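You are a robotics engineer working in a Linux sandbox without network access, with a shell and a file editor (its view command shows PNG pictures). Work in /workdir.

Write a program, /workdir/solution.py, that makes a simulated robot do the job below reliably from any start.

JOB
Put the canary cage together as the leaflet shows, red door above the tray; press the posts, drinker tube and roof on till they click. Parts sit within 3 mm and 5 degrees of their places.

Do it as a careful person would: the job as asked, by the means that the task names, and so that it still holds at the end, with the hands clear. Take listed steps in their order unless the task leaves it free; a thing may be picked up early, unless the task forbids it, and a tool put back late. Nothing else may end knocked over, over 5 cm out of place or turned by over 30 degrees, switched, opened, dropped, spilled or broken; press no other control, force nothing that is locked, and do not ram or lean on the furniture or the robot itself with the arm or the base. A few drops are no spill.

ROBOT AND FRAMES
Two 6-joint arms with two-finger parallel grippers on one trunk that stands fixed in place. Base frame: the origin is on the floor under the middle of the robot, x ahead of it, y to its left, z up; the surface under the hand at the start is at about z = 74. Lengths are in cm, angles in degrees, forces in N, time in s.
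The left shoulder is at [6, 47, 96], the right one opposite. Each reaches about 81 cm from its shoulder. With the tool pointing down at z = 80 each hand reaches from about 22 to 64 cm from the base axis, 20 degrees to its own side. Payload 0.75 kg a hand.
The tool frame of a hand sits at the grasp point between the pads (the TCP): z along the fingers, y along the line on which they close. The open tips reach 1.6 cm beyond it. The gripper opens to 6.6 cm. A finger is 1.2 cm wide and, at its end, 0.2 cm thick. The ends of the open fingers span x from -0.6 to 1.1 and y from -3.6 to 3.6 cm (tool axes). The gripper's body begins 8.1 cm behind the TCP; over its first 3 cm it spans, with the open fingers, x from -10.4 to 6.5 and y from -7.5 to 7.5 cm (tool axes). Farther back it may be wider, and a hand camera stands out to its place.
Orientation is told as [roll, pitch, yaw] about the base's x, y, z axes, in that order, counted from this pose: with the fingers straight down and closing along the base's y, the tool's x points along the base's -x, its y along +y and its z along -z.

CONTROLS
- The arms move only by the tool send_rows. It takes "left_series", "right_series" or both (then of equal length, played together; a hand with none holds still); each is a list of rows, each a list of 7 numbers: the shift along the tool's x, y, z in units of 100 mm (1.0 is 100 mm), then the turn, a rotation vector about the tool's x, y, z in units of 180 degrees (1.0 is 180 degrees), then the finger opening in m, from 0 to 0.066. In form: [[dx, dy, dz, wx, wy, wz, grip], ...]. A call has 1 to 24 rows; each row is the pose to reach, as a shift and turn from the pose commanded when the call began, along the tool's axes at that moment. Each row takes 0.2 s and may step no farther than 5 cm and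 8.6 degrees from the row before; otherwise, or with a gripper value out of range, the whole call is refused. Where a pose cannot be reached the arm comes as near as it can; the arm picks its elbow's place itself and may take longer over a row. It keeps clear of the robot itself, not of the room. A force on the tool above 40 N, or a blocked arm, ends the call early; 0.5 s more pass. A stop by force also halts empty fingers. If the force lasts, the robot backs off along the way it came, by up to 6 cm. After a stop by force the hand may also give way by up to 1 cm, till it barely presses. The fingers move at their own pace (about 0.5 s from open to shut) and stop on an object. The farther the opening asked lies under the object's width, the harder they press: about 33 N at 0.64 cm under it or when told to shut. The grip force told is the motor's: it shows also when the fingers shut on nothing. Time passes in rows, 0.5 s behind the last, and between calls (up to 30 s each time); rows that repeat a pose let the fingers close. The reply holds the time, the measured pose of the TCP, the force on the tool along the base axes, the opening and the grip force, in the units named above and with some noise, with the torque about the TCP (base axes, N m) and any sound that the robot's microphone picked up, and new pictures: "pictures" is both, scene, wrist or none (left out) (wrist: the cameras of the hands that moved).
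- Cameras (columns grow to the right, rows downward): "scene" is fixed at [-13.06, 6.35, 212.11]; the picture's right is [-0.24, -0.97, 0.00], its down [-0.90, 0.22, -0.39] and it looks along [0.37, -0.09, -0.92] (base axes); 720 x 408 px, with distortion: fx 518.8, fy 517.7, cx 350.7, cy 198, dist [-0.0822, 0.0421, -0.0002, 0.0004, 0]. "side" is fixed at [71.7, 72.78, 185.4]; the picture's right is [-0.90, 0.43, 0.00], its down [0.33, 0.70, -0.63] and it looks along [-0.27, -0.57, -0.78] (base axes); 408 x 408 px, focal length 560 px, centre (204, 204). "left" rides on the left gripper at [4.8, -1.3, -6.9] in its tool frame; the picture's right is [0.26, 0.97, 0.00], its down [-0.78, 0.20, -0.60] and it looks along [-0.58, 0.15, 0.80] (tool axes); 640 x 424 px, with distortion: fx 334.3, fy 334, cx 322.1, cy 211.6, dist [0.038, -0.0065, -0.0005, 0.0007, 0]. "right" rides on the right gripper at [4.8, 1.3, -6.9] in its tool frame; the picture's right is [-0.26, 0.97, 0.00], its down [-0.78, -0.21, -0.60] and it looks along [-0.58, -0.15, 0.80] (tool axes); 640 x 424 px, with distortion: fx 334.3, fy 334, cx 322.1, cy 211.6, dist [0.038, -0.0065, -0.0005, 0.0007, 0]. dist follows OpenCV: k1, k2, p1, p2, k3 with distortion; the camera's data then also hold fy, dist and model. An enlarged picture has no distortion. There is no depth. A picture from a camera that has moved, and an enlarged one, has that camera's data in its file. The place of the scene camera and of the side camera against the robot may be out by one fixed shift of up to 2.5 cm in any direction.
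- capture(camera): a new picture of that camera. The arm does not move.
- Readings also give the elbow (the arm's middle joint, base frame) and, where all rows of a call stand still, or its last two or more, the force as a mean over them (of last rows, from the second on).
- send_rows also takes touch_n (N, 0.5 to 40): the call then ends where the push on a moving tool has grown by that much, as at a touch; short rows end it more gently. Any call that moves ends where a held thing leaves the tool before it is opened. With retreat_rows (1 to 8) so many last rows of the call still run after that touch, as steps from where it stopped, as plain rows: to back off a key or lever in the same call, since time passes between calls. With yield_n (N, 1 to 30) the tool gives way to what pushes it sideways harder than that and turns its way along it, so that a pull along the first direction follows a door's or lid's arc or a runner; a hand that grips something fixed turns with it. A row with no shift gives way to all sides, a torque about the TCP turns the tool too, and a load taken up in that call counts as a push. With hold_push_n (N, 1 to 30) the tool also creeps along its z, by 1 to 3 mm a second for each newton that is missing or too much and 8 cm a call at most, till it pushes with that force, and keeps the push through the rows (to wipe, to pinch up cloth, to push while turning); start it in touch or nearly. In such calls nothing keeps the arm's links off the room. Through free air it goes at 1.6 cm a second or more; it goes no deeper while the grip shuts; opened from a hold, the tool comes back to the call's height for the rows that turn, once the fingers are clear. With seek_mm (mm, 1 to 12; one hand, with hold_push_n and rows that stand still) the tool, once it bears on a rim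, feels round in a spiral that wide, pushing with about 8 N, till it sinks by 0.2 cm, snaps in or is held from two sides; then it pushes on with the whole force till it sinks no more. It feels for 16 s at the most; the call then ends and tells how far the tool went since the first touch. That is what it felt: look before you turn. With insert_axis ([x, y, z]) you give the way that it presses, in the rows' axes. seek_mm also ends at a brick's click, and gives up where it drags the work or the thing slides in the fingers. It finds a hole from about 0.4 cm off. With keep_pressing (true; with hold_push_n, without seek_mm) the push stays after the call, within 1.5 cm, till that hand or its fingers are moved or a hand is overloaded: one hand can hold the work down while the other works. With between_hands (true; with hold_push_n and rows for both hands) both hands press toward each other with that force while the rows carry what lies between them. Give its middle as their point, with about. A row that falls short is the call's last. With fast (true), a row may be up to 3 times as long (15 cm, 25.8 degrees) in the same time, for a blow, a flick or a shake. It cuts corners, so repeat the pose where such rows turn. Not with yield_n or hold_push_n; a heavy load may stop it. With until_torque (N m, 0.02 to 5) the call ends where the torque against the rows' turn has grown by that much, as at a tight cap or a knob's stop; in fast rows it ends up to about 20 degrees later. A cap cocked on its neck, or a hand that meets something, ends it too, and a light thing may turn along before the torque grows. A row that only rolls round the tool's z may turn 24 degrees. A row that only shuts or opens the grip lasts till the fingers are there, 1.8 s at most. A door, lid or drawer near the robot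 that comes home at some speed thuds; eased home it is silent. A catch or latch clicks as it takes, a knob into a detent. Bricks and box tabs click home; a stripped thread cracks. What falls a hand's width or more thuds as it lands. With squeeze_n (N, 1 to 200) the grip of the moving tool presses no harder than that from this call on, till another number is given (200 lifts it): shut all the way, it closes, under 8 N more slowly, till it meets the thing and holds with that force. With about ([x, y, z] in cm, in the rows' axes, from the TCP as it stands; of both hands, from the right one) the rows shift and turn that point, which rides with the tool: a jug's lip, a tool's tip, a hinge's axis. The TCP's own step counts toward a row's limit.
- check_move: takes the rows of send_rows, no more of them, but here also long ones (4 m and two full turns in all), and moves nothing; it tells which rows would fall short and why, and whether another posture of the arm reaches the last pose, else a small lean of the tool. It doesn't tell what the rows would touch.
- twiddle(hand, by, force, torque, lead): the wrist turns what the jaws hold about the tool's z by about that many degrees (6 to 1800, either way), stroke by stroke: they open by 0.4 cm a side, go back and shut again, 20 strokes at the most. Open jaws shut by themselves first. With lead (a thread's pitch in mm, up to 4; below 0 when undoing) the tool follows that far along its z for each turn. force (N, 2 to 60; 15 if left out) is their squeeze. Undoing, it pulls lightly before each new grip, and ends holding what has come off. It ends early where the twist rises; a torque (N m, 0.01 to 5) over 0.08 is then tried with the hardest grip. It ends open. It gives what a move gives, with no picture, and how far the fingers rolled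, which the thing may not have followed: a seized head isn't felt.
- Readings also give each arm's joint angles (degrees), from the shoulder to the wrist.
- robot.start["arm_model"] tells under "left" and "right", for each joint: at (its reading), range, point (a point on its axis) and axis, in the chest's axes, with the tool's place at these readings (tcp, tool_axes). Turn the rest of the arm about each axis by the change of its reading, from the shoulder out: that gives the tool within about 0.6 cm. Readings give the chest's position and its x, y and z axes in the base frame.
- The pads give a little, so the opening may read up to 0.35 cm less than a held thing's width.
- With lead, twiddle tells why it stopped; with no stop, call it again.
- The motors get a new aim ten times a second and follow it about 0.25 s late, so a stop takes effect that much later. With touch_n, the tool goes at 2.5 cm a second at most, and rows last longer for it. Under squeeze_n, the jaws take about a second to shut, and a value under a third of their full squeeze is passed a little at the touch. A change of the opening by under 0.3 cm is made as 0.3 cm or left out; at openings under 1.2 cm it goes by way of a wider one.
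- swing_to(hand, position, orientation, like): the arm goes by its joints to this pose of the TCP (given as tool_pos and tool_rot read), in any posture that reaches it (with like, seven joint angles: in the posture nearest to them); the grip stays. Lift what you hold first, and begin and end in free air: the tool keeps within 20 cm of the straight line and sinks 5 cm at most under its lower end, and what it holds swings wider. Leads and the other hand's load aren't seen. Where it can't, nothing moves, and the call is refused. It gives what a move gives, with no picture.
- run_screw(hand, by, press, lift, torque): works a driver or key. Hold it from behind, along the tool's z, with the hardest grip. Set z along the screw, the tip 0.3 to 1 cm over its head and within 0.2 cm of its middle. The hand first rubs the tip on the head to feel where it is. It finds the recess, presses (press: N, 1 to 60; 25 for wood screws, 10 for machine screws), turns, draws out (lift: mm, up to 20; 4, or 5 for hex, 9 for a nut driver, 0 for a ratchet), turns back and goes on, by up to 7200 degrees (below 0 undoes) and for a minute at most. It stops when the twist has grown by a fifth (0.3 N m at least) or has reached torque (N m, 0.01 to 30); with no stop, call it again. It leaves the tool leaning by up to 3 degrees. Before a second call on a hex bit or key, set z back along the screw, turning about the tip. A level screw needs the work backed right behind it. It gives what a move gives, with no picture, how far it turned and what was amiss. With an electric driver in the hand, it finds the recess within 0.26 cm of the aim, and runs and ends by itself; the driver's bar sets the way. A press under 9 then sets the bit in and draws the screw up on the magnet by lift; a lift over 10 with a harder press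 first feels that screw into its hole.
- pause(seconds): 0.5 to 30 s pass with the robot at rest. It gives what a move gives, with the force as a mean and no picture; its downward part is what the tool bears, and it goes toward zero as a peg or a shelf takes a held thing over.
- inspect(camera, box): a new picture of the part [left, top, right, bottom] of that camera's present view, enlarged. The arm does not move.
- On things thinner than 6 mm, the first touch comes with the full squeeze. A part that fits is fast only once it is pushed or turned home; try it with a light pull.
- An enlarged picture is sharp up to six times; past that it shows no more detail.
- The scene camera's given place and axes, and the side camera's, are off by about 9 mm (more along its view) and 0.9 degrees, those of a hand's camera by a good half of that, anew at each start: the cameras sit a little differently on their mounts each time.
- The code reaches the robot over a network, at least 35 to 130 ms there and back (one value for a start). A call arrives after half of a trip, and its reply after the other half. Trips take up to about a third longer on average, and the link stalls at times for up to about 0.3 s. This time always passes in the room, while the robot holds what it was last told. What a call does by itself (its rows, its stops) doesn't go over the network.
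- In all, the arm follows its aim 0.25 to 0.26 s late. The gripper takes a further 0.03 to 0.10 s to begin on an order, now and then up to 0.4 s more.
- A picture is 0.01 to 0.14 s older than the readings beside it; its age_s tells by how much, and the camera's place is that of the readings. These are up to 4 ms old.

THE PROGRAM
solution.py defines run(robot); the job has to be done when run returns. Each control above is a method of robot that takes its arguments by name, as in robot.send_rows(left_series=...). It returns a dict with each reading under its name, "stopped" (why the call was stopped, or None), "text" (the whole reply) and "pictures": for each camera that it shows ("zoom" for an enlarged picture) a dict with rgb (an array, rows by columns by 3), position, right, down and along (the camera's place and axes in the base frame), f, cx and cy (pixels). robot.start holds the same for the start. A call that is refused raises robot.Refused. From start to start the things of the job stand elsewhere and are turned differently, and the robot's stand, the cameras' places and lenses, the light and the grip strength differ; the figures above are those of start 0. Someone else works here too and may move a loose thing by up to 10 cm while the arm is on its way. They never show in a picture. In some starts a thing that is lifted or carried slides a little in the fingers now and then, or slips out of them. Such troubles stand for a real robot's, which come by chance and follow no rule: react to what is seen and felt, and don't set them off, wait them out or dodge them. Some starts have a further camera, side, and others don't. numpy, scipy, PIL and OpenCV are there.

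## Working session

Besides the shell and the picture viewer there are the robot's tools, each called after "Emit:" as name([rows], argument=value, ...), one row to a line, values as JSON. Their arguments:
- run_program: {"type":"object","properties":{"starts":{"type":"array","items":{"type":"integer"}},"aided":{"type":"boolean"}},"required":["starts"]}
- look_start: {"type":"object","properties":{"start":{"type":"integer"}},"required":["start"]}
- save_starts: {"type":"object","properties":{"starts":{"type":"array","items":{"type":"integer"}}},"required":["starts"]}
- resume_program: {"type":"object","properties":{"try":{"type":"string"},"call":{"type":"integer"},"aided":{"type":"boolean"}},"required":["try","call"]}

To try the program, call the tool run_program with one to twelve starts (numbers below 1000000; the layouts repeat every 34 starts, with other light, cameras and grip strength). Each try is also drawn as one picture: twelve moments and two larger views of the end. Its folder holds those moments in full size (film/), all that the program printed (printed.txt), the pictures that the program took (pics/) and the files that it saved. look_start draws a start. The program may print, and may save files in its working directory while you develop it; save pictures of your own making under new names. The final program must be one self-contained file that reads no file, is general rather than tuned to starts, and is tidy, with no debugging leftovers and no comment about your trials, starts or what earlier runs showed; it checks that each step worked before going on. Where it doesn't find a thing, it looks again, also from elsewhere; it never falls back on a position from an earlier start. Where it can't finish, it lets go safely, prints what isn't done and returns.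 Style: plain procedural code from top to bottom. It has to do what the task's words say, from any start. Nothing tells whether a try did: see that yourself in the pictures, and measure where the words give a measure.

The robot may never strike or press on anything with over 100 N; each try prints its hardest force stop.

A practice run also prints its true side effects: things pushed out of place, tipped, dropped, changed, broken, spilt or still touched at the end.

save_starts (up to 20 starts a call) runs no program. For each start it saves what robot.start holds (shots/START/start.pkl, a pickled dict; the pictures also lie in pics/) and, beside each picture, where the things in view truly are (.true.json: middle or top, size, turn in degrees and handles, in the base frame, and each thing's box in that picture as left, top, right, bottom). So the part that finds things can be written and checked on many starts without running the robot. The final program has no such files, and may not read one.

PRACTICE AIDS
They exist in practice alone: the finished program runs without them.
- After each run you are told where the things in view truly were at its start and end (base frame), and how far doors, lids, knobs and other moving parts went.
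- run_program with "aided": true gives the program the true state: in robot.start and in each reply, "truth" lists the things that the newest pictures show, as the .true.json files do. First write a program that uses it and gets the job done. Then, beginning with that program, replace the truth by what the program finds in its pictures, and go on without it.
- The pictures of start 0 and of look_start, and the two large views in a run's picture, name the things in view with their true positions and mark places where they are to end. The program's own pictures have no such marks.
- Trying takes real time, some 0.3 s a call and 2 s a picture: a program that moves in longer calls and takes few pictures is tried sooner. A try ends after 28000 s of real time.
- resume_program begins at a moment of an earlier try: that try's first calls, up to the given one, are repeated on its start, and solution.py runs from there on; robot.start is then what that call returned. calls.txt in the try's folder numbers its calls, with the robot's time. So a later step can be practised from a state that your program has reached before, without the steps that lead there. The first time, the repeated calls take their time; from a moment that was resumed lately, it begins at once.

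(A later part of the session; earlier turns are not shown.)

```bash
cd /workdir/dev; cat > ln.sh <<'E'
#!/bin/bash
# ln.sh run from to [exclude]
sed -n "$2,$3p" /workdir/runs/$1/out.txt | grep -vE "votes|${4:-zzzz}" | sed -E 's/np\.(float64|int64)\(([^)]*)\)/\2/g; s/([0-9]\.[0-9]{2})[0-9]+/\1/g; s/ +/ /g; s/ camera//' | cut -c1-${W:-190}
E
chmod +x ln.sh; ./ln.sh 031_start22 123 181 "settle|scene.*(roof|feeder|foot|tube|cuttle|rack)"; echo; ./ln.sh 031_start22 454 530 "settle|wider|scene.*(roof|feeder|foot|tube|cuttle)"
```

```text
 230.0 == checkpoint held tray cpu 104
 239.1 lead [ 0. -13.6 0.9] miss [-0.08 -0.07 -0.06] force [-2.8 4.6 1.3] width 0.21 ERR [-0.09 0.53 0.98] tilt 1
 242.2 sight right base: share 0.69 d2 2.2 [-0.03 0.48 -0.06 0.41 0.07 0.25]
 242.2 sight right tray: share 0.69 d2 6.1 [ 0.08 -0.13 -0.67 -1.19 -0.82 0.4 ]
 242.2 sight scene base: share 0.82 d2 16.1 [-0.26 0.49 0.06 0.04 0.02 -0.14]
 242.2 wider tray: share 0.67 -> 0.74 d2 28
 242.2 sight scene tray: share 0.74 d2 2.6 [ 0.01 -0.37 -0.5 1.88 -0.01 -0.49]
 248.7 sight right base: share 0.84 d2 0.7 [-0.11 0.01 0.03 0.16 0.31 0.12]
 248.7 sight right tray: share 0.74 d2 1.9 [-0.1 -0.03 0.05 -0.14 0.53 0.01]
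 248.7 measure tray doubt 0.07 {'tray': [True, True, True], 'base': [True, True, True]}
 250.3 lead [ 0. -13.1 0.17] miss [-0.09 -0.06 -0.08] force [-3.9 4.6 1.2] width 0.21 ERR [-0.09 -0.05 0.11] tilt 1
 252.1 lead [ 0. -11. 0.15] miss [-0.14 -0.32 -0.09] force [-2.5 5. 0.8] width 0.21 ERR [-0.18 1.08 0.2 ] tilt 1
 254.1 lead [ 0. -8.2 -0.15] miss [-0.29 -0.41 -0.1 ] force [-2.8 5.9 1.9] width 0.21 ERR [-0.43 3.79 0.01] tilt 1
 256.7 wider base: share 0.00 -> 0.78 d2 0
 256.7 sight right base: share 0.78 d2 26.9 [-0. 3.71 -0.01 -0. 0. 0.95]
 256.7 wider tray: share 0.41 -> 0.42 d2 6
 256.7 sight right tray: share 0.41 d2 6.1 [-0.24 -1.45 -0.09 -0.32 -0.3 -0.41]
 256.7 sight scene base: share 0.88 d2 0.3 [-0.24 0.01 -0.01 -0. -0.02 0.07]
 256.7 wider tray: share 0.33 -> 0.73 d2 6
 256.7 sight scene tray: share 0.73 d2 18.7 [-0.29 -4.11 0.06 -0.09 0.28 0.03]
 256.7 measure tray doubt 0.03 {'tray': [False, True], 'base': [True, True]}
 256.7 tray out 12.31 ERR [-0.19 0.19 0.29] tilt 0
 256.7 == checkpoint trouble cpu 111
tray: the tray is not in its place; trying again
 267.2 sight scene base: share 0.82 d2 0.1 [-0.02 -0. 0.07 0. -0.02 0.02]
 267.2 plan tray {'cost': 1.45, 'hand': 'left', 'hold': 1.4, 'route': 0}
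 274.6 sight left tray: share 0.61 d2 1.6 [ 0.16 -0.24 -0.16 -0.12 -0.12 0.22]
 276.1 measure tray doubt 0.15 {'tray': []}
 278.8 grip left tray width 0.59 of 0.60 off [ 0.08 -0.03 -0.12 -0.22 0.22 -0.38]
 279.9 sight left tray: share 0.61 d2 4.8 [ 0.16 -0.03 -0.37 -0.02 -0.66 0.4 ]
 279.9 plan tray {'cost': 0.0, 'hand': 'left', 'hold': 0.0, 'route': 0}
 279.9 == checkpoint held tray cpu 113
 281.9 lead [ 0. -13.6 0.9] miss [-0.07 -0.07 0.11] force [-4. 4.3 1.3] width 0.59 ERR [-0.18 0.24 0.01] tilt 1
 281.9 sight scene base: share 0.92 d2 2.1 [-0.01 0.16 0.03 -0. 0.01 0.07]
 281.9 sight scene tray: share 0.85 d2 1.3 [ 0.01 -0.02 -0.06 -0.09 0.22 -0.44]
 286.5 sight right base: share 0.66 d2 1.0 [-0.24 -0.07 0.22 -0.19 0.27 -0.23]
 286.5 sight right tray: share 0.74 d2 2.1 [ 0.06 -0.04 -0.05 -0.42 0. -0.02]
 286.5 measure tray doubt 0.07 {'tray': [True, True], 'base': [True, True]}
 287.7 lead [ 0. -13.1 0.17] miss [0.06 0.03 0.02] force [-3.4 5.3 1.5] width 0.59 ERR [-0.1 0.03 -0.12] tilt 0
 289.5 lead [ 0. -11. 0.15] miss [-0.02 -0.03 -0. ] force [-3.7 5.5 0.9] width 0.59 ERR [-0.19 -0.03 -0.06] tilt 0
 291.1 lead [ 0. -8.2 -0.15] miss [-0.15 -0.06 0.17] force [-4.1 5.5 2.7] width 0.59 ERR [-0.13 0.04 -0.09] tilt 0
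 293.6 sight scene base: share 0.94 d2 0.0 [ 0.01 -0. -0. -0. -0.02 0.01]
 293.6 sight scene tray: share 0.67 d2 3.8 [-0.23 -0.12 0.37 0.26 0.01 -0.19]
 293.6 measure tray doubt 0.03 {'tray': [True], 'base': [True]}
 293.6 tray out 8.33 ERR [-0.09 -0.04 0.12] tilt 3
 293.6 == checkpoint s3 cpu 117

 638.8 == checkpoint s11 cpu 211
 638.8 errors base -0.1,0.1,0.0/-0 tray -0.1,0.3,-0.1/0 gril -0.2,0.1,0.0/-0 door -0.1,0.1,0.1/-0 clip -0.1,0.0,0.0/-1 end 0.0,0.2,0.0/-0 end -0.1,0.2,0.0/-0 perc -0.4,2.7,-0.0/-2 perc -0.3,
 638.8 STEP 11 rack
 638.8 == checkpoint s12 cpu 211
 638.8 errors base -0.1,0.1,0.0/-0 tray -0.1,0.3,-0.1/0 gril -0.2,0.1,0.0/-0 door -0.1,0.1,0.1/-0 clip -0.1,0.0,0.0/-1 end 0.0,0.2,0.0/-0 end -0.1,0.2,0.0/-0 perc -0.4,2.7,-0.0/-2 perc -0.3,
 638.8 STEP 12 end panel
 638.8 sight scene base: share 0.72 d2 0.1 [-0.01 -0.01 -0.01 0. -0. 0.01]
 638.8 plan end panel 1 {'cost': 5.24, 'hand': 'left', 'hold': 1.6, 'stop': array([ 30.2, 12.7, 102. ]), 'new hold': 0.3}
 657.1 sight left end panel 1: share 0.57 d2 3.9 [-0.55 -0.37 -0.18 0. 0.04 -0.26]
 658.2 measure end panel 1 doubt 0.11 {'end panel 1': []}
 661.5 grip left end panel 1 width 0.32 of 0.40 off [ 0.09 -0.01 0.03 -0.2 0.14 0.06]
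 662.9 sight left end panel 1: share 0.55 d2 3.2 [ 1.89 -0.19 1.06 -1.24 -8.65 0.92]
 662.9 plan end panel 1 {'cost': 4.09, 'hand': 'left', 'hold': 0.0, 'stop': array([ 34.5, 12.4, 102. ]), 'new hold': 0.3}
 672.5 == checkpoint trouble cpu 233
end panel: no clear way for the right arm; trying again
 672.5 sight scene base: share 0.72 d2 0.1 [-0. -0. -0.01 0. -0. 0.01]
 672.5 plan end panel 1 {'cost': 3.07, 'hand': 'left', 'hold': 0.0, 'stop': array([ 34.5, 12.4, 102. ]), 'new hold': 0.3}
 703.2 sight right end panel 1: share 0.47 d2 8.1 [-0.93 0.42 -0.63 1.78 4.53 -1.6 ]
 704.5 sight right end panel 1: share 0.49 d2 3.0 [-0.26 -0.08 -0.32 -0.15 0.8 -0.08]
 704.5 sight scene end panel 1: share 0.57 d2 3.7 [-0.18 -0.05 -0.03 -0.09 1.41 -0.05]
 704.5 measure end panel 1 doubt 0.15 {'end panel 1': [True, True]}
 704.5 plan end panel 1 {'cost': 2.46, 'hand': 'left', 'hold': 0.0, 'stop': array([ 34.8, 11.2, 102. ]), 'new hold': 0.3}
 717.7 right stopped: ['stops so far: 1, the hardest at 40 N', 'stopped in row 6 (right hand): the force on the tool passed its limit at 40 N (the readings are from after the stop) (hand on 
 717.7 == checkpoint trouble cpu 254
end panel: the right arm was stopped on its way; trying again
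 734.6 right stopped: ['chest axes: [[1.0, 0.0, 0.0], [0.0, 1.0, 0.0], [0.0, 0.0, 1.0]]', 'stops so far: 1, the hardest at 40 N']
 734.6 == checkpoint trouble cpu 267
end panel: the right arm was stopped on its way; trying again
 746.9 sight scene base: share 0.73 d2 0.0 [-0. -0.01 -0.01 0. -0. 0. ]
 746.9 plan end panel 1 {'cost': 2.45, 'hand': 'left', 'hold': 0.0, 'stop': array([ 34.8, 11.2, 102. ]), 'new hold': 0.3}
 768.1 sight right end panel 1: share 0.31 d2 32.6 [-0.08 -0.81 -0.29 -3.4 0.12 0.2 ]
 769.8 sight right end panel 1: share 0.31 d2 4.2 [-0.01 -0.9 -0.29 -4.11 2.45 0.74]
 769.8 sight scene end panel 1: share 0.89 d2 1.2 [-0.22 0.11 -0.47 0.58 0.83 -1.77]
 769.8 sight left end panel 1: share 0.44 d2 1.5 [ 0.02 0.21 -0.07 -0.24 0.15 0.81]
 769.8 measure end panel 1 doubt 0.41 {'end panel 1': [False, True, False]}
 774.4 grip right end panel 1 width 0.32 of 0.40 off [ 0.02 -0.03 -0.09 -0.08 -0.09 0.22]
 777.0 sight right end panel 1: share 0.39 d2 0.6 [ 0.14 -0.09 -0.01 -0.23 -0.63 -0.33]
 777.0 plan end panel 1 {'cost': 0.0, 'hand': 'right', 'hold': 0.0, 'route': 1}
 777.0 == checkpoint held end panel 1 cpu 273
 784.2 sight right base: share 0.55 d2 0.9 [-0.05 -0.17 -0.08 -0. -0.04 0.06]
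```

```bash
cd /workdir/dev; grep -n "right stopped" /workdir/runs/031_start22/out.txt | cut -c1-400; ./ln.sh 031_start22 468 478; echo; ./ln.sh 031_start22 665 790 "settle|wider|scene.*(roof|feeder|foot|tube|cuttle)"; cat ovs.py | head -30
```

```text
498: 717.7 right stopped: ['stops so far: 1, the hardest at 40 N', 'stopped in row 6 (right hand): the force on the tool passed its limit at 40 N (the readings are from after the stop) (hand on the other arm); the commanded pose is now the measured one']
501: 734.6 right stopped: ['chest axes: [[1.0, 0.0, 0.0], [0.0, 1.0, 0.0], [0.0, 0.0, 1.0]]', 'stops so far: 1, the hardest at 40 N']
 638.8 sight scene foot: share 0.68 d2 0.1 [ 0.02 0. -0.12 -0.01 0. 0.05]
 638.8 plan end panel 1 {'cost': 5.24, 'hand': 'left', 'hold': 1.6, 'stop': array([ 30.2, 12.7, 102. ]), 'new hold': 0.3}
 657.1 sight left end panel 1: share 0.57 d2 3.9 [-0.55 -0.37 -0.18 0. 0.04 -0.26]
 658.2 measure end panel 1 doubt 0.11 {'end panel 1': []}
 658.2 settle left 0.24
 659.6 settle left 0.19
 660.3 settle left 0.09
 661.5 grip left end panel 1 width 0.32 of 0.40 off [ 0.09 -0.01 0.03 -0.2 0.14 0.06]
 662.9 wider end panel 1: share 0.47 -> 0.55 d2 0
 662.9 sight left end panel 1: share 0.55 d2 3.2 [ 1.89 -0.19 1.06 -1.24 -8.65 0.92]
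 662.9 plan end panel 1 {'cost': 4.09, 'hand': 'left', 'hold': 0.0, 'stop': array([ 34.5, 12.4, 102. ]), 'new hold': 0.3}

 914.9 == checkpoint s14 cpu 316
 914.9 errors base 0.0,0.2,-0.0/-1 tray 0.0,0.5,-0.1/-1 gril -0.1,0.2,0.0/-0 door 0.0,0.3,0.1/-0 clip -0.1,0.1,0.0/-0 end -0.1,0.2,0.0/0 end 0.0,0.1,0.1/-1 perc -0.4,2.7,-0.0/-2 perc -0.3,2.
 914.9 STEP 14 perch
 914.9 sight scene base: share 0.69 d2 1.2 [ 0.01 -0.05 -0.02 -0. -0. -0.02]
 914.9 plan perch 1 {'cost': 1.50, 'hand': 'right', 'hold': 1.4, 'route': 11}
 937.4 sight right perch 1: share 0.41 d2 3.4 [ 0.39 -0.05 0.16 -0.04 -0.38 -0.53]
 938.8 sight right perch 1: share 0.75 d2 2.8 [ 0.46 0.66 0.35 -0.32 0.21 2.16]
 938.8 measure perch 1 doubt 0.15 {'perch 1': [True]}
 943.2 grip right perch 1 width 1.05 of 1.20 off [-0.03 0.08 0. -0.22 -0.07 -0.11]
 944.4 sight right perch 1: share 0.82 d2 1.2 [ 0. -0.01 -0.19 -0.96 -0. 0.1 ]
 944.4 plan perch 1 {'cost': 0.11, 'hand': 'right', 'hold': 0.0, 'route': 11}
 944.4 == checkpoint held perch 1 cpu 328
 955.4 sight right base: share 0.51 d2 1.3 [ 0.1 -0.14 -0.19 -0.11 -0.28 0.33]
 955.4 sight scene base: share 0.55 d2 1.3 [ 0.04 -0.04 -0.05 0. 0.01 0.12]
 955.4 sight scene perch 1: share 0.59 d2 3.0 [ 0.02 0.12 -0.09 1.27 0.02 0.18]
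 955.4 measure perch 1 doubt 0.09 {'perch 1': [True], 'base': [True]}
 958.9 lead [0. 0. 9.5] miss [-0.02 0.04 -0.34] force [5.8 9.9 1.1] width 1.05 ERR [-1.79 -2.95 -0.04] tilt 20
 962.5 lead [0. 0. 3.5] miss [-0.14 0.13 0.67] force [1.1 0.5 4.3] width 1.05 ERR [-1.92 -2.56 -0.93] tilt 37
 962.5 sight right base: share 0.42 d2 1.3 [ 0.06 0.06 0.09 0.06 -0.05 -0.1 ]
 962.5 sight right perch 1: share 0.72 d2 7.5 [ 0.02 -0.42 -0.76 -21.09 0.34 -1.94]
 962.5 sight scene base: share 0.54 d2 1.2 [ 0.02 0.04 0.05 -0.02 -0. -0.03]
 962.5 sight scene perch 1: share 0.56 d2 5.7 [-0.01 -0.3 0.19 -9.87 0.04 1.1 ]
 971.5 sight left base: share 0.59 d2 7.3 [-0.41 0.08 -0.21 -0.28 0.19 -0.08]
 971.5 sight left perch 1: share 0.53 d2 4.0 [ 0.08 -0.2 -0.01 -1.73 -0.16 0.18]
 978.5 sight left base: share 0.48 d2 0.6 [ 0. 0.24 0.05 0.14 -0.11 0.27]
 978.5 sight left perch 1: share 0.66 d2 20.5 [ -0.13 -0.81 -1.94 -34.4 0.08 1.79]
 987.4 sight left base: share 0.53 d2 6.2 [-0.3 -0.05 -0.2 -0.31 0.01 -0.1 ]
 987.4 sight left perch 1: share 0.21 d2 1.5 [-0.02 0.44 -0.21 -1.84 0.02 0.16]
 987.4 measure perch 1 doubt 0.48 {'perch 1': [True, True, True, True, False], 'base': [False, True, True, True, True]}
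 995.9 == checkpoint trouble cpu 345
perch: the right arm can't follow the line; trying again
1001.7 sight scene base: share 0.66 d2 0.3 [-0.01 0. 0.02 0.01 0. 0.01]
1001.7 plan perch 1 {'cost': 2.95, 'hand': 'right', 'hold': 0.0, 'stop': array([ 38., 10., 102.]), 'new hold': 0.8}
1030.9 sight left perch 1: share 0.59 d2 4.2 [ 0.06 -0.68 -0.72 -14.04 0.56 -2.06]
1032.6 sight left perch 1: share 0.49 d2 6.8 [-0.09 -0.64 0.13 1.66 0.25 0.56]
1032.6 measure perch 1 doubt 0.15 {'perch 1': [True]}
1032.6 plan perch 1 {'cost': 3.70, 'hand': 'right', 'hold': 0.0, 'stop': array([ 38., 10., 102.]), 'new hold': 1.1}
1051.1 == checkpoint trouble cpu 375
perch: no clear way for the right arm; trying again
1051.1 sight scene base: share 0.64 d2 0.2 [-0. -0.01 0.01 0. -0. -0. ]
1051.1 plan perch 1 {'cost': 3.79, 'hand': 'right', 'hold': 0.0, 'stop': array([ 38., 10., 102.]), 'new hold': 1.1}
1083.0 sight left perch 1: share 0.56 d2 22.7 [ 0.13 -0.48 1.93 36.77 -1.62 0.58]
1083.0 == checkpoint trouble cpu 390
perch: the left arm can't follow the line; trying again
1087.5 sight scene base: share 0.69 d2 0.3 [-0. 0.01 0.04 0.01 0. 0. ]
1087.5 plan perch 1 {'cost': inf}
1087.5 == checkpoint trouble cpu 404
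perch: the arms can't bring the perch to its place; trying again
1087.5 sight scene base: share 0.69 d2 0.3 [-0. 0.01 0.05 0.01 0. 0. ]
1087.5 plan perch 1 {'cost': inf}
1087.5 == checkpoint trouble cpu 405
Traceback (most recent call last):
 File "/workdir/dev/dv.py", line 141, in dev_run
 log('STEP',state.done,STEPS[state.done]);do_step(STEPS[state.done]);state.done+=1;checkpoint('s%d'%state.done)
 ~~~~~~~^^^^^^^^^^^^^^^^^^^
 File "/workdir/dev/src/m_run.py", line 132, in do_step
 raise trouble
 File "/workdir/dev/src/m_run.py", line 125, in do_step
 empty_hands()
 ~~~~~~~~~~~^^
 File "/workdir/dev/src/j_hands.py", line 163, in empty_hands
 fetch(arms[hand]["holds"], None)
 ~~~~~^^^^^^^^^^^^^^^^^^^^^^^^^^^
 File "/workdir/dev/src/j_hands.py", line 142, in fetch
 raise OutOfReach(name)
dv.OutOfReach: the arms can't bring the perch to its place
"ovs.py run pattern [cols] [scale]: overlays of the sights whose log line matches"
import sys,re,glob,cv2,numpy as np
ims=[]
for run in sys.argv[1].split(','):
    d=glob.glob(f'/workdir/runs/{run}*')[0];L=[l for l in open(d+'/out.txt') if ' sight ' in l]
    for k,l in enumerate(L):
        t=float(l.split()[0]);lo,hi=(map(float,sys.argv[5].split('-')) if len(sys.argv)>5 else (0,1e9))
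        if re.search(sys.argv[2],l) and lo<=t<=hi:
            im=cv2.imread(f'{d}/ov/{k+1:03d}.jpg');im=cv2.copyMakeBorder(im,0,424-im.shape[0],0,0,0);w=im.shape[1];im=np.hstack([im[:,w//2-270:w//2+270]]);cv2.putText(im,' '.join(l.split()[:7]).replace('sight','').replace('camera','').replace('share',''),(3,16),0,.6,(0,0,255),2);ims.append(im)
cols=int(sys.argv[3]) if len(sys.argv)>3 else 3;sc=float(sys.argv[4]) if len(sys.argv)>4 else 1
ims=ims[:12];print(len(ims))
while len(ims)%cols: ims.append(0*ims[0])
o=np.vstack([np.hstack(ims[r:r+cols]) for r in range(0,len(ims),cols)]);cv2.imwrite('/workdir/dev/o.png',cv2.resize(o,None,fx=sc,fy=sc,interpolation=cv2.INTER_AREA))
```

```bash
cd /workdir/dev; cat src/d_arm.py; sed -n 12,42p src/i_plan.py; python ovs.py 031_start22 "perch 1" 3 0.8 940-980
```

```text
# ---------------------------------------------------------------- the arms

SHOULDER = {"left": np.array([6, 47, 96.0]), "right": np.array([6, -47, 96.0])}
DECK, DECK_EDGE = 83.2, 17.6
DECK_SHAPE = join([box((-20, DECK_EDGE), (-62, 62), (DECK - 2.5, DECK), BLACK)])
LOWEST = np.array([-170, -98, 24, -168, 12, -168])
HIGHEST = np.array([170, 66, 172, 168, 120, 168])
LIMB = join([box((-3, 3), (-3, 3), (0, 33), BLACK)])
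LIMB["cloud"] = surface_points(LIMB["solids"], 2.0)
FINGER = [(1.6, 0.6, 0.22), (-2.5, 1.8, 1.5), (-5, 2.95, 2.15), (-5.8, 2.95, 2.15), (-7.7, 2.3, 2.15)]
BODY = [box((-2.4, 2.7), (-7.5, 7.5), (-10.3, -7.7), BLACK), box((2.7, 6.6), (-2.5, 2.5), (-9.7, -7.1), BLACK),
        box((-11.8, -2.4), (-2.3, 2.3), (-14.3, -9.4), BLACK), box((-3.3, 3.3), (-3.3, 3.3), (-23, -10.3), BLACK)]
BERTH = np.array([0, 0, 0.1, 0.1, 0.3, 0.3, 0.3, 0.3])


@lru_cache(maxsize=None)
def hand_shape(width):
    """The hand in its tool's axes: two finger tips, two finger roots, and the body."""
    fingers = [taper([(z, (0.14 - half, 0.14 + half), (s * width / 2, s * (width / 2 + thick))) for z, half, thick in levels], BLACK)
               for levels in (FINGER[:2], FINGER[1:]) for s in (-1, 1)]
    shape = join(fingers + BODY)
    shape["cloud"] = surface_points(shape["solids"], 2.0)
    shape["fine"] = np.vstack([shape["cloud"], surface_points(fingers[:2], 0.7)])
    return shape


def link_poses(hand, q):
    """Poses of the six links; each joint turns about the z or y axis of its link."""
    waist = shift(*SHOULDER[hand]) @ turn("z", q[0])
    upper = waist @ turn("y", q[1])
    elbow = upper @ shift(6, 0, 30) @ turn("y", q[2])
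    fore = elbow @ shift(z=30) @ turn("z", q[3])
    wrist = fore @ turn("y", q[4])
    return np.array([waist, upper, elbow, fore, wrist, wrist @ turn("z", q[5]) @ shift(z=20)])


def tool_at(hand, q):
    return link_poses(hand, q)[5]


def joint_twists(links):
    """The motion (a twist at the base frame's origin) that each joint gives per degree."""
    axes = links[np.arange(6), :3, [2, 1, 1, 2, 1, 2]]
    return np.vstack([np.cross(links[:, :3, 3], axes).T, axes.T]) * np.radians(1)


def solve_joints(hand, pose):
    """Joint angles for one or many poses of the tool, with the elbow up and the wrist bent down; NaN out of reach."""
    x, y, z = np.moveaxis(pose[..., :3, 3] - 20 * pose[..., :3, 2] - SHOULDER[hand], -1, 0)
    upper, kink, reach = np.hypot(30, 6), np.arctan2(6, 30), np.sqrt(x * x + y * y + z * z)
    reach = np.where((reach > 5) & (reach < upper + 30), reach, np.nan)
    lean = np.arctan2(np.hypot(x, y), z) - np.arccos((upper ** 2 + reach ** 2 - 900) / (2 * upper * reach))
    bend, waist = np.arccos((reach ** 2 - upper ** 2 - 900) / (60 * upper)), np.arctan2(y, x)
    c, s, cw, sw = (f(angle)[..., None] for angle in (lean + bend, waist) for f in (np.cos, np.sin))
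    ahead = cw * pose[..., 0, :3] + sw * pose[..., 1, :3]
    across, side, along = c * ahead - s * pose[..., 2, :3], cw * pose[..., 1, :3] - sw * pose[..., 0, :3], s * ahead + c * pose[..., 2, :3]
    return np.degrees(np.stack([waist, lean - kink, bend + kink, np.arctan2(side[..., 2], across[..., 2]),
                                np.arccos(np.clip(along[..., 2], -1, 1)), np.arctan2(along[..., 1], -along[..., 0])], -1))


def strain(hand, q):
    """How awkward true joint angles are for work: 0 at ease, infinite where the arm can't stand so."""
    read = q - arms[hand]["offset"]
    slack = np.minimum(read - LOWEST, HIGHEST - read)
    cost = np.sum(np.maximum(1 - slack / [10, 10, 22, 20, 18, 20], 0) ** 2 * [1, 2, 4, 2, 3, 2], -1)
    return np.where((slack > 0).all(-1), cost, np.inf)


def joints_for(hand, pose):
    """True joint angles for a true pose of the tool, if the arm can work there."""
    q = solve_joints(hand, pose)
    return q if strain(hand, q) < np.inf else None


def joints_now(hand):
    arm = arms[hand]
    return arm["read"] + arm["offset"] + arm["flex"]


def arm_bodies(hand, q=None, width=None):
    """The arm's shapes with their poses: hand, forearm, upper arm."""
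    links = link_poses(hand, joints_now(hand) if q is None else q)
    width = round(arms[hand]["width"] if width is None else width, 1)
    return [(hand_shape(max(width, 0.0)), links[5]), (LIMB, links[2]), (LIMB, links[1] @ turn("y", 11))]

# The ways by which a part may come to its seat, as poses against the seat; it is let go at the last.
PANEL_WAY = [[shift(z=16.2), shift(z=8), shift()]]
LEANING = shift(z=-3.5) @ turn("x", -8) @ shift(z=3.5)
CORNERED = [shift(8.9 - inset, 5.1 - inset, z) @ turn("y", 5) @ turn("x", -8.5) @ shift(-8.9, -5.1)
            for inset, z in ((0.8, 3.4), (0.52, 2.7), (-0.6, 0.05))]
WAYS = {"base": [[shift(z=2.5), shift()]], "post": [[shift(z=3.2), shift()]], "roof": [[shift(z=3), shift()]],
        "grille": [[turn("z", flip) @ step @ turn("z", flip) for step in (*CORNERED, shift())] for flip in (0, 180)],
        "tray": [[shift(0, -14, 2), shift(0, -13.2, 0.1), shift(y=-8.2)]],
        "clip panel": PANEL_WAY, "door panel": PANEL_WAY, "end panel": PANEL_WAY,
        "perch": [[shift(z=9.5) @ turn("z", a), shift(z=3.5) @ turn("z", a), shift(z=2.5), shift(z=0.4)] for a in (-32, 32)],
        "cuttlebone": [[shift(0, 2.5, 10.5) @ LEANING, shift(0, 1, 3.5) @ LEANING, shift(z=3) @ LEANING, shift(z=0.9) @ LEANING]],
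        "foot": [[shift(0, -3.5, 1.5), shift(z=1.5), shift()]], "feeder": [[shift(0, -2.3, 1.7), shift(z=1.7), shift()]],
        "tube": [[shift(0, -0.8, 3), shift(z=1.5), shift()]]}
TIGHT = 0.12


def twins_of(kind):
    """The turns that leave a part as it is."""
    if kind == "perch":
        return [turn("z", flip) @ turn("y", roll) for flip in (0, 180) for roll in range(-40, 41, 10)]
    step = {"post": 90, "tube": 15, "grille": 180, "roof": 180, "end panel": 180, "cuttlebone": 180}.get(kind, 360)
    return [turn("z", angle) for angle in range(0, 360, step)]


def pinches(point, yaw, width, most, cost=0.0, pose=np.eye(4), backs=(0.3, 0.9)):
    """Grasps on a point that close along the y axis turned by yaw, from above or tilted by up to most degrees."""
    return [(pose @ shift(*point) @ turn("z", yaw) @ DOWN @ turn("y", tilt) @ turn("z", flip) @ shift(-0.15, 0, -back),
             width, cost + 0.5 * back + 0.004 * abs(tilt))
            for tilt in range(-most, most + 1, 15) for flip in (0, 180) for back in backs]

6
```

View /workdir/dev/o.png

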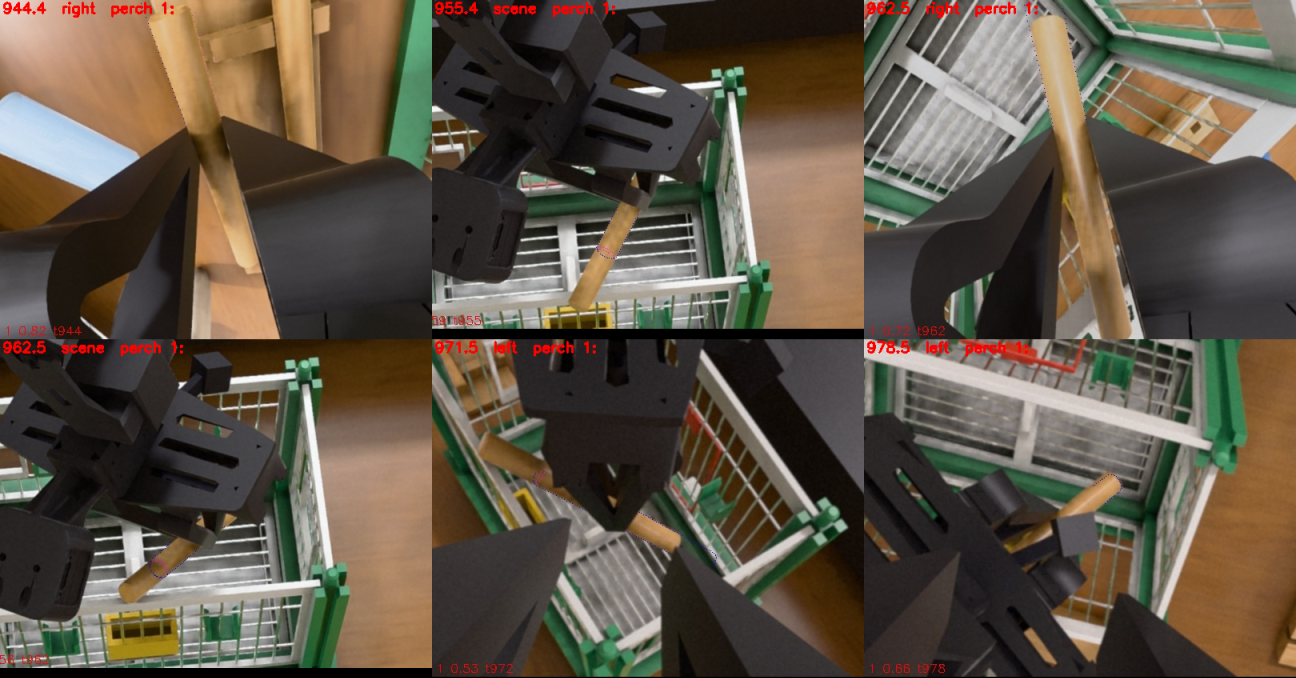

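```bash
cd /workdir/dev; grep -E "errors" /workdir/runs/031_start22/out.txt | grep -oE "^ *[0-9.]+|perc [^ ]+" | paste - - - | head -12; grep -n "perch rack" /workdir/runs/031_start22/out.txt | head -20 | cut -c1-150;  ./ln.sh 031_start22 196 244 "settle|wider|scene.*(roof|feeder|foot|tube|cuttle)"
```

```text
  98.3	perc -0.2,-0.3,-0.0/-0	perc -0.1,-0.3,-0.0/-0
 134.5	perc -0.2,0.2,-0.0/0	perc -0.1,0.1,-0.0/0
 293.6	perc -0.3,2.2,-0.0/-2	perc -0.3,2.1,-0.0/-2
 309.4	perc -0.3,2.5,-0.0/-2	perc -0.2,2.4,-0.0/-2
 409.5	perc -0.3,2.6,-0.0/-2	perc -0.2,2.5,-0.0/-3
 452.9	perc -0.4,2.6,-0.0/-2	perc -0.3,2.4,-0.0/-3
 492.4	perc -0.4,2.6,-0.0/-2	perc -0.3,2.4,-0.0/-3
 535.8	perc -0.4,2.7,-0.0/-2	perc -0.3,2.5,-0.0/-3
 574.3	perc -0.4,2.7,-0.0/-2	perc -0.3,2.5,-0.0/-3
 601.0	perc -0.4,2.7,-0.0/-2	perc -0.3,2.5,-0.0/-3
 638.8	perc -0.4,2.7,-0.0/-2	perc -0.3,2.5,-0.0/-3
 638.8	perc -0.4,2.7,-0.0/-2	perc -0.3,2.5,-0.0/-3
23:  13.9 spot scene perch rack [0.65]
24:  13.9   sight scene camera perch rack: share 0.65 d2 0.3 [ 0.03  0.02 -0.16 -0.01  0.01 -0.07]
 309.4 == checkpoint s4 cpu 122
 309.4 errors base 0.1,0.0,0.0/-0 tray 0.3,0.0,-0.1/-0 gril 0.1,-0.0,0.0/-0 door 0.4,0.0,0.0/-0 clip 0.5,-0.0,-0.0/-0 end 0.5,0.1,0.1/-0 end 0.3,0.1,0.0/-0 perc -0.3,2.5,-0.0/-2 perc -0.2,2.
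 309.4 STEP 4 cage site
 309.4 sight scene base: share 0.79 d2 0.1 [-0. -0. 0.03 0. 0. -0. ]
 309.4 plan base {'cost': 0.35, 'hand': 'left', 'hold': 0.3, 'route': 0}
 326.5 sight left base: share 0.77 d2 1.9 [ 0.04 -0.21 -0.05 -0.14 -0.4 0.07]
 328.1 measure base doubt 0.14 {'base': []}
 330.7 grip left base width 2.17 of 2.20 off [ 0.09 -0.05 0.05 0.24 -0.06 -0.05]
 331.9 sight left base: share 0.84 d2 0.7 [-0. -0. -0.07 0.16 -0.48 -0.27]
 331.9 plan base {'cost': 0.0, 'hand': 'left', 'hold': 0.0, 'route': 0}
 345.0 sight left base: share 0.93 d2 0.3 [ 0.1 0.05 -0.03 -0.04 -0.2 0.44]
 345.0 plan feeder 2 {'cost': 3.96, 'hand': 'right', 'hold': 0.5, 'stop': array([34.1, -0.5, 76.9]), 'new hold': 0.4}
 349.1 sight right feeder 2: share 0.83 d2 0.7 [-0.01 0.2 -0.01 0.31 0.07 -0.16]
 350.6 measure feeder 2 doubt 0.13 {'feeder 2': []}
 354.6 grip right feeder 2 width 4.27 of 4.40 off [ 0.12 -0.12 0.01 0.25 -0.2 -0.19]
 355.8 sight right feeder 2: share 0.76 d2 0.6 [ 0. 0.11 -0.06 0.13 -0.2 -0.11]
 355.8 plan feeder 2 {'cost': 3.43, 'hand': 'right', 'hold': 0.0, 'stop': array([34.1, -0.5, 76.9]), 'new hold': 0.4}
 374.8 sight right feeder 2: share 0.85 d2 0.0 [ 0. 0.04 -0.03 0.02 0.04 -0.24]
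 374.8 plan feeder 2 {'cost': 0.36, 'hand': 'left', 'hold': 0.4, 'route': 4}
 388.6 sight left feeder 2: share 0.50 d2 1.8 [ 0.33 0.16 -0.1 0.07 -0.22 -0.18]
 390.4 measure feeder 2 doubt 0.14 {'feeder 2': []}
 395.2 grip left feeder 2 width 4.27 of 4.40 off [-0.18 -0.13 0.22 0.33 -0.6 -0. ]
 396.4 sight left feeder 2: share 0.39 d2 0.2 [-0.01 0.02 -0. -0.43 0.18 -0.08]
 396.4 plan feeder 2 {'cost': 0.00, 'hand': 'left', 'hold': 0.0, 'route': 4}
 409.5 sight left feeder 2: share 0.83 d2 2.2 [-0.05 -0.01 -0.21 -0.23 0.04 -0.31]
 409.5 sight right base: share 0.71 d2 1.5 [-0.31 -0.09 0.36 0.35 0.15 0.28]
 409.5 sight right tray: share 0.75 d2 4.1 [ 0.01 -0.01 0.05 0.86 0.03 0.31]
 409.5 measure tray doubt 0.04 {'tray': [True], 'base': [True]}
 409.5 tray out -0.02 ERR [-0.18 0.01 -0.09] tilt 0
 409.5 == checkpoint s5 cpu 148
```

```bash
cd /workdir/dev; cat src/c_vision.py
```

```text
# ---------------------------------------------------------------- pictures

def ramp(value, low, high):
    return np.clip((value - low) / (high - low), 0, 1)


def told_pose(shot):
    axes = np.array([shot["right"], shot["down"], shot["along"]]).T
    return frame(Rotation.from_matrix(axes).as_matrix(), shot["position"])


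def lens_of(shot):
    return {"f": np.array([shot["f"], shot.get("fy", shot["f"])]), "c": np.array([shot["cx"], shot["cy"]]) - 0.5,
            "dist": np.array(shot.get("dist", np.zeros(5)), float), "size": np.array(shot["rgb"].shape[1::-1])}


def prepare(shot):
    """A picture with its lens, a map for each colour of the parts, and a second one that allows for glare."""
    rgb = cv2.GaussianBlur(shot["rgb"].astype("f4"), (0, 0), 0.7)
    logs = np.log(rgb + 6)
    red, blue, light = logs[..., 0] - logs[..., 1], logs[..., 2] - logs[..., 1], rgb.max(2)
    tints = np.zeros((9,) + light.shape, "f4")
    tints[GREEN] = ramp(red, -0.12, -0.4) * ramp(blue, 0.1, -0.05)
    tints[WHITE] = ramp(blue, -0.45, -0.25) * ramp(np.abs(red), 0.3, 0.18) * ramp(light, 45, 80)
    tints[YELLOW] = np.maximum(ramp(blue + 2.2 * red, -0.15, -0.45) * ramp(red, 0.36, 0.26), ramp(blue + 3.3 * red, -0.1, -0.4))
    tints[YELLOW] *= ramp(red, -0.15, 0)
    tints[BLUE] = ramp(blue - red, 0.25, 0.6) * ramp(blue, 0, 0.15)
    tints[PALE] = np.maximum(ramp(blue - red, 0, 0.2) * ramp(blue, -0.12, 0) * ramp(light, 45, 80), 0.2 * tints[WHITE])
    tints[WOOD] = ramp(red, 0.06, 0.14) * ramp(blue, -0.2, -0.35) * ramp(light, 45, 80)
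    tints[BLACK] = ramp(light, 75, 45) * ramp(rgb.max(2) - rgb.min(2), 28, 16)
    tints[RED] = ramp(red, 0.6, 0.85)
    paler = 0.15 * logs[..., 1] - red
    sums = [cv2.GaussianBlur(part[::4, ::4], (0, 0), 10) for part in (tints[WOOD] * paler, tints[WOOD])]
    tints[PINE] = tints[WOOD] * ramp(paler - cv2.resize(sums[0] / (sums[1] + 1e-6), light.shape[::-1]), 0.02, 0.06)
    faded = list(tints)
    faded[GREEN] = np.maximum(tints[GREEN], 0.6 * ramp(red, -0.03, -0.1) * ramp(blue, 0.03, -0.02) * ramp(light, 130, 180))
    faded[BLUE] = np.maximum(tints[BLUE], 0.6 * tints[PALE])
    faded[PALE] = np.maximum(tints[PALE], 0.55 * tints[WHITE])
    return {"rgb": rgb, "tints": tints, "faded": faded, **lens_of(shot)}


def project(pic, points):
    """Pixels of points that are given in the camera's axes."""
    depth = np.maximum(points[..., 2], 1e-3)
    x, y = np.clip(points[..., 0] / depth, -1.6, 1.6), np.clip(points[..., 1] / depth, -1.6, 1.6)
    k1, k2, p1, p2, _ = pic["dist"]
    r = x * x + y * y
    grow = 1 + k1 * r + k2 * r * r
    bent = x * grow + 2 * p1 * x * y + p2 * (r + 2 * x * x), y * grow + p1 * (r + 2 * y * y) + 2 * p2 * x * y
    return np.stack(bent, -1) * pic["f"] + pic["c"]


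def sample(image, pixels):
    pixels = pixels.astype("f4")
    return cv2.remap(image, pixels[..., 0], pixels[..., 1], cv2.INTER_LINEAR, borderMode=cv2.BORDER_REPLICATE)


def first_hit(bodies, rays):
    """Nearest meeting of a camera's rays with bodies, each a shape and its pose in the camera's axes."""
    reach, colour = np.full(len(rays), np.inf), np.full(len(rays), -1)
    for shape, pose in bodies:
        local = rays @ pose[:3, :3]
        origin = -pose[:3, 3] @ pose[:3, :3]
        with np.errstate(divide="ignore", invalid="ignore"):
            ends = (np.array([shape["corners"].min(0), shape["corners"].max(0)])[:, None] - origin) / local
        near = np.nonzero(np.maximum(ends.min(0).max(1), 0) <= ends.max(0).min(1))[0]
        if len(near):
            r, c = cast(shape, origin, local[near])
            closer = r < reach[near]
            reach[near[closer]], colour[near[closer]] = r[closer], c[closer]
    return reach, colour


def edge_marks(pic, shape, pose, others=(), most=450):
    """The shape's edge points that the camera sees, with the colour expected on either side of each."""
    point = apply(pose, shape["point"])
    facing_a = np.sum(shape["na"] @ pose[:3, :3].T * point, 1) < 0
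    facing_b = np.sum(shape["nb"] @ pose[:3, :3].T * point, 1) < 0
    sharp = np.sum(shape["na"] * shape["nb"], 1) < 0.8
    pixel = project(pic, point)
    shown = (facing_a != facing_b) | (sharp & (facing_a | shape["hollow"]))
    shown &= (point[:, 2] > 1) & (pixel > 4).all(1) & (pixel < pic["size"] - 5).all(1)
    index = np.nonzero(shown)[0]
    run = project(pic, point[index] + 0.01 * shape["along"][index] @ pose[:3, :3].T) - pixel[index]
    length = norm(run, axis=1) * 100 * shape["length"][index] + 1e-9
    spacing = max(2.5, length.sum() / (2 * most))
    take = np.diff(np.floor(np.r_[0, np.cumsum(length)] / spacing)) > 0
    index, run = index[take], run[take]
    normal = np.c_[-run[:, 1], run[:, 0]] / (norm(run, axis=1)[:, None] + 1e-12)
    point, count = point[index], len(index)
    aside = np.c_[normal * 2 / pic["f"], np.zeros(count)] * point[:, 2:]
    rays = np.vstack([point, point - aside, point + aside])
    reach, colour = first_hit([(shape, pose), *others], rays)
    reach, colour = reach.reshape(3, count), colour.reshape(3, count)
    own = shape["colour"][index]
    slack = 1 - 0.03 / point[:, 2]
    clear = (reach[0] > slack) & (reach[1:] > 1 - np.where(colour[1:] == own, 1.3, 0.6) / point[:, 2]).all(0) & (colour[1:] == own).any(0)
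    clear &= ~((colour[1:] == BLACK).any(0) & (own != BLACK))
    return {"index": index[clear], "point": shape["point"][index[clear]], "normal": normal[clear],
            "own": own[clear], "same": (colour[1:] == own).T[clear], "spacing": spacing}


def slopes(pic, pose, marks):
    """Pixels of the marks, and how far each moves across its edge for a small motion of the shape."""
    point = apply(pose, marks["point"])
    x, y, z = point.T
    nx, ny = (marks["normal"] * pic["f"]).T
    push = np.c_[nx / z, ny / z, -(nx * x + ny * y) / z ** 2] @ pose[:3, :3]
    return project(pic, point), np.c_[push, np.cross(marks["point"], push)]


def tints_beside(maps, own, line):
    """Along lines of pixels: how much of its own colour lies just before each place, and just after it."""
    tint = np.zeros(line.shape[:2], "f4")
    for colour in np.unique(own):
        tint[own == colour] = sample(maps[colour], line[own == colour])
    return (tint[:, :-6] + tint[:, 1:-5]) / 2, (tint[:, 6:] + tint[:, 5:-1]) / 2


def edge_finds(pic, marks, pixel, span):
    """Along each mark's normal: where edges lie (pixels from the mark) and how well each suits it."""
    steps = np.arange(-span - 3, span + 4.0)
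    line = pixel[:, None] + steps[:, None] * marks["normal"][:, None]
    tangent = (marks["normal"][:, ::-1] * [1, -1])[:, None]
    rgb = sum(sample(pic["rgb"], line + k * tangent) for k in (-1.5, 0, 1.5)) / 3
    change = norm(rgb[:, 2:] - rgb[:, :-2], axis=2)
    before, here, after = change[:, 1:-3], change[:, 2:-2], change[:, 3:-1]
    contrast = here / (norm(rgb[:, 3:-3], axis=2) + 40)
    suit = contrast ** 2 / (contrast ** 2 + 0.045 ** 2) * ((here >= before) & (here > after))
    sides = zip(marks["same"].T, tints_beside(pic["faded"], marks["own"], line), tints_beside(pic["tints"], marks["own"], line))
    for same, faded, clear in sides:
        suit *= np.where(same[:, None], np.minimum(0.02 + 1.4 * faded, 1), 1 - 0.8 * clear * (marks["own"] != WOOD)[:, None])
    nudge = 0.5 * (before - after) / np.minimum(before - 2 * here + after, -1e-6)
    return steps[3:-3] + np.clip(nudge, -0.5, 0.5), suit


def mark_weights(pic, pose, marks):
    """One over the variance of each mark's place in the picture. Neighbours err alike, so only so many count."""
    scale = pic["f"][0] / apply(pose, marks["point"])[:, 2]
    return min(0.25, 24 / len(scale)) / (0.5 ** 2 + (0.025 * scale) ** 2)


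def refine(pic, shape, pose, prior, cov, others, spans=(7, 4, 3)):
    """Fits a shape's pose, in the camera's axes, to the edges in a picture.

    Gives the pose, the information that the picture holds on it, the share of its edges that were found, and their
    length in the picture."""
    weight = inv(cov)
    for span in spans:
        marks = edge_marks(pic, shape, pose, others)
        if len(marks["own"]) < 12:
            return pose, np.zeros((6, 6)), 0.0, 0.0
        pixel, slope = slopes(pic, pose, marks)
        where, suit = edge_finds(pic, marks, pixel, span)
        trust = mark_weights(pic, pose, marks)
        near = np.sqrt(1 + (0.03 * pic["f"][0] / apply(pose, marks["point"])[:, 2:]) ** 2)
        off, move = untwist(inv(prior) @ pose), np.zeros(6)
        for width in np.geomspace(span / 2, max(0.7, span / 5), 8):
            miss = where - (slope @ move)[:, None]
            vote = suit * np.exp(-0.5 * (miss / np.maximum(width, 0.7 * near)) ** 2)
            vote /= vote.sum(1, keepdims=True) + 0.15
            info = (slope.T * trust * vote.sum(1)) @ slope
            move += np.linalg.solve(info + weight, slope.T @ (trust * (vote * miss).sum(1)) - weight @ (off + move))
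        pose = pose @ twist(move)
    return pose, info, (suit * np.exp(-0.5 * (miss / near) ** 2)).max(1).mean(), marks["spacing"] * len(suit)


def blurred_tint(pic, colour, level):
    """A colour's map, blurred over 2 ** (level / 2) pixels."""
    maps = pic.setdefault("blurred", {})
    if (colour, level) not in maps:
        maps[colour, level] = cv2.GaussianBlur(pic["tints"][PINE if colour == WOOD else colour], (0, 0), 2 ** (level / 2))
    return maps[colour, level]


def scatter_search(pic, shape, pose, cov, others, count=2):
    """Draws poses from a covariance and narrows them down to those whose outline lies on its colour's rim.

    Gives a few such poses, each with a score."""
    marks = edge_marks(pic, shape, pose, others, most=140)
    rim = marks["same"][:, 0] != marks["same"][:, 1]
    if rim.sum() < 8:
        return []
    root = np.linalg.cholesky(cov)
    point, own = marks["point"][rim], marks["own"][rim]
    inward = (marks["normal"][rim] * np.where(marks["same"][rim, :1], -1, 1))[:, None]
    pixel = project(pic, apply(pose, point))
    flow = np.stack([project(pic, apply(pose @ twist(0.01 * step), point)) - pixel for step in root.T], 1) * 100
    reach = np.sqrt(np.mean(np.sum(flow ** 2, (1, 2))))
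    draws, size = np.vstack([np.zeros(6), 1.4 * state.random.normal(size=(700, 6))]), 1.0
    while True:
        level = int(np.clip(2 * np.log2(0.22 * size * reach + 1e-9), 0, 7))
        spots, depth, score = pixel[:, None] + draws @ flow, 1.2 * 2 ** (level / 2) * inward, 0
        for colour in np.unique(own):
            tint, mine = blurred_tint(pic, colour, level), own == colour
            score += (sample(tint, (spots + depth)[mine]) - sample(tint, (spots - depth)[mine])).sum(0) / len(own)
        order = np.argsort(-score * np.exp(-0.008 * np.sum(draws ** 2, 1)))
        best = []
        for k in order[:150]:
            if all(norm((draws[k] - draws[j]) @ flow, axis=1).mean() > max(2.5, 0.15 * size * reach) for j in best):
                best.append(k)
            if len(best) == 8:
                break
        if size * reach < 3:
            return [(score[k], pose @ twist(root @ draws[k])) for k in best[:count]]
        size *= 0.55
        draws = np.vstack([draws[best], np.repeat(draws[best], 45, 0) + size * state.random.normal(size=(45 * len(best), 6))])
```

```bash
cd /workdir/dev; grep -l "slipped" /workdir/runs/*/out.txt /workdir/runs/*/printed.txt; n=$(grep -n "slipped" /workdir/runs/031_start27/out.txt | head -1 | cut -d: -f1); ./ln.sh 031_start27 $((n-14)) $((n+16)) "settle|scene.*(roof|feeder|foot|tube|cuttle)"; for r in 031_start18; do for n in $(grep -n "slipped" /workdir/runs/$r/out.txt | cut -d: -f1); do echo; ./ln.sh $r $((n-6)) $((n+1)) "settle"; done; done
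```

```text
/workdir/runs/027_start0/out.txt
/workdir/runs/027_start15/out.txt
/workdir/runs/027_start18/out.txt
/workdir/runs/027_start25/out.txt
/workdir/runs/031_start27/out.txt
 677.1 rack (0.32, 0, 0)
 677.1 plan clip panel {'cost': 0.32, 'hand': 'left', 'hold': 0.3, 'route': 0}
 682.9 sight left clip panel: share 0.69 d2 1.7 [-0.22 -0.08 0.26 0.15 0.29 0.26]
 684.4 measure clip panel doubt 0.15 {'clip panel': []}
 688.4 grip left clip panel width 0.33 of 0.40 off [ 0.11 0.04 -0.04 -0.19 0.15 0.15]
 689.7 sight left clip panel: share 0.64 d2 1.1 [-0. -0.17 -0.06 -0.71 0.04 -0.2 ]
 689.7 plan clip panel {'cost': 0.0, 'hand': 'left', 'hold': 0.0, 'route': 0}
 689.7 == checkpoint held clip panel cpu 263
 692.6 left stopped: ['chest axes: [[1.0, 0.0, 0.0], [0.0, 1.0, 0.0], [0.0, 0.0, 1.0]]', 'stopped in row 4 (left hand): the held thing left the tool; the commanded pose is now the measured o
 694.1 == checkpoint trouble cpu 264
clip panel: the clip panel has slipped out of the fingers; trying again
 704.6 sight scene base: share 0.69 d2 0.2 [-0.01 -0. -0.02 0. 0.01 -0.01]
 711.0 spot scene clip panel [0.14, 0.15, 0.16, 0.13]
 722.0 spot left clip panel [0.35]
 725.9 spot left clip panel [0.32]
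 730.1 spot left clip panel [0.17]
 734.9 spot left clip panel [0.02]
 739.6 spot left clip panel []
 741.6 spot left clip panel []
 744.4 spot right clip panel [0.2]
```

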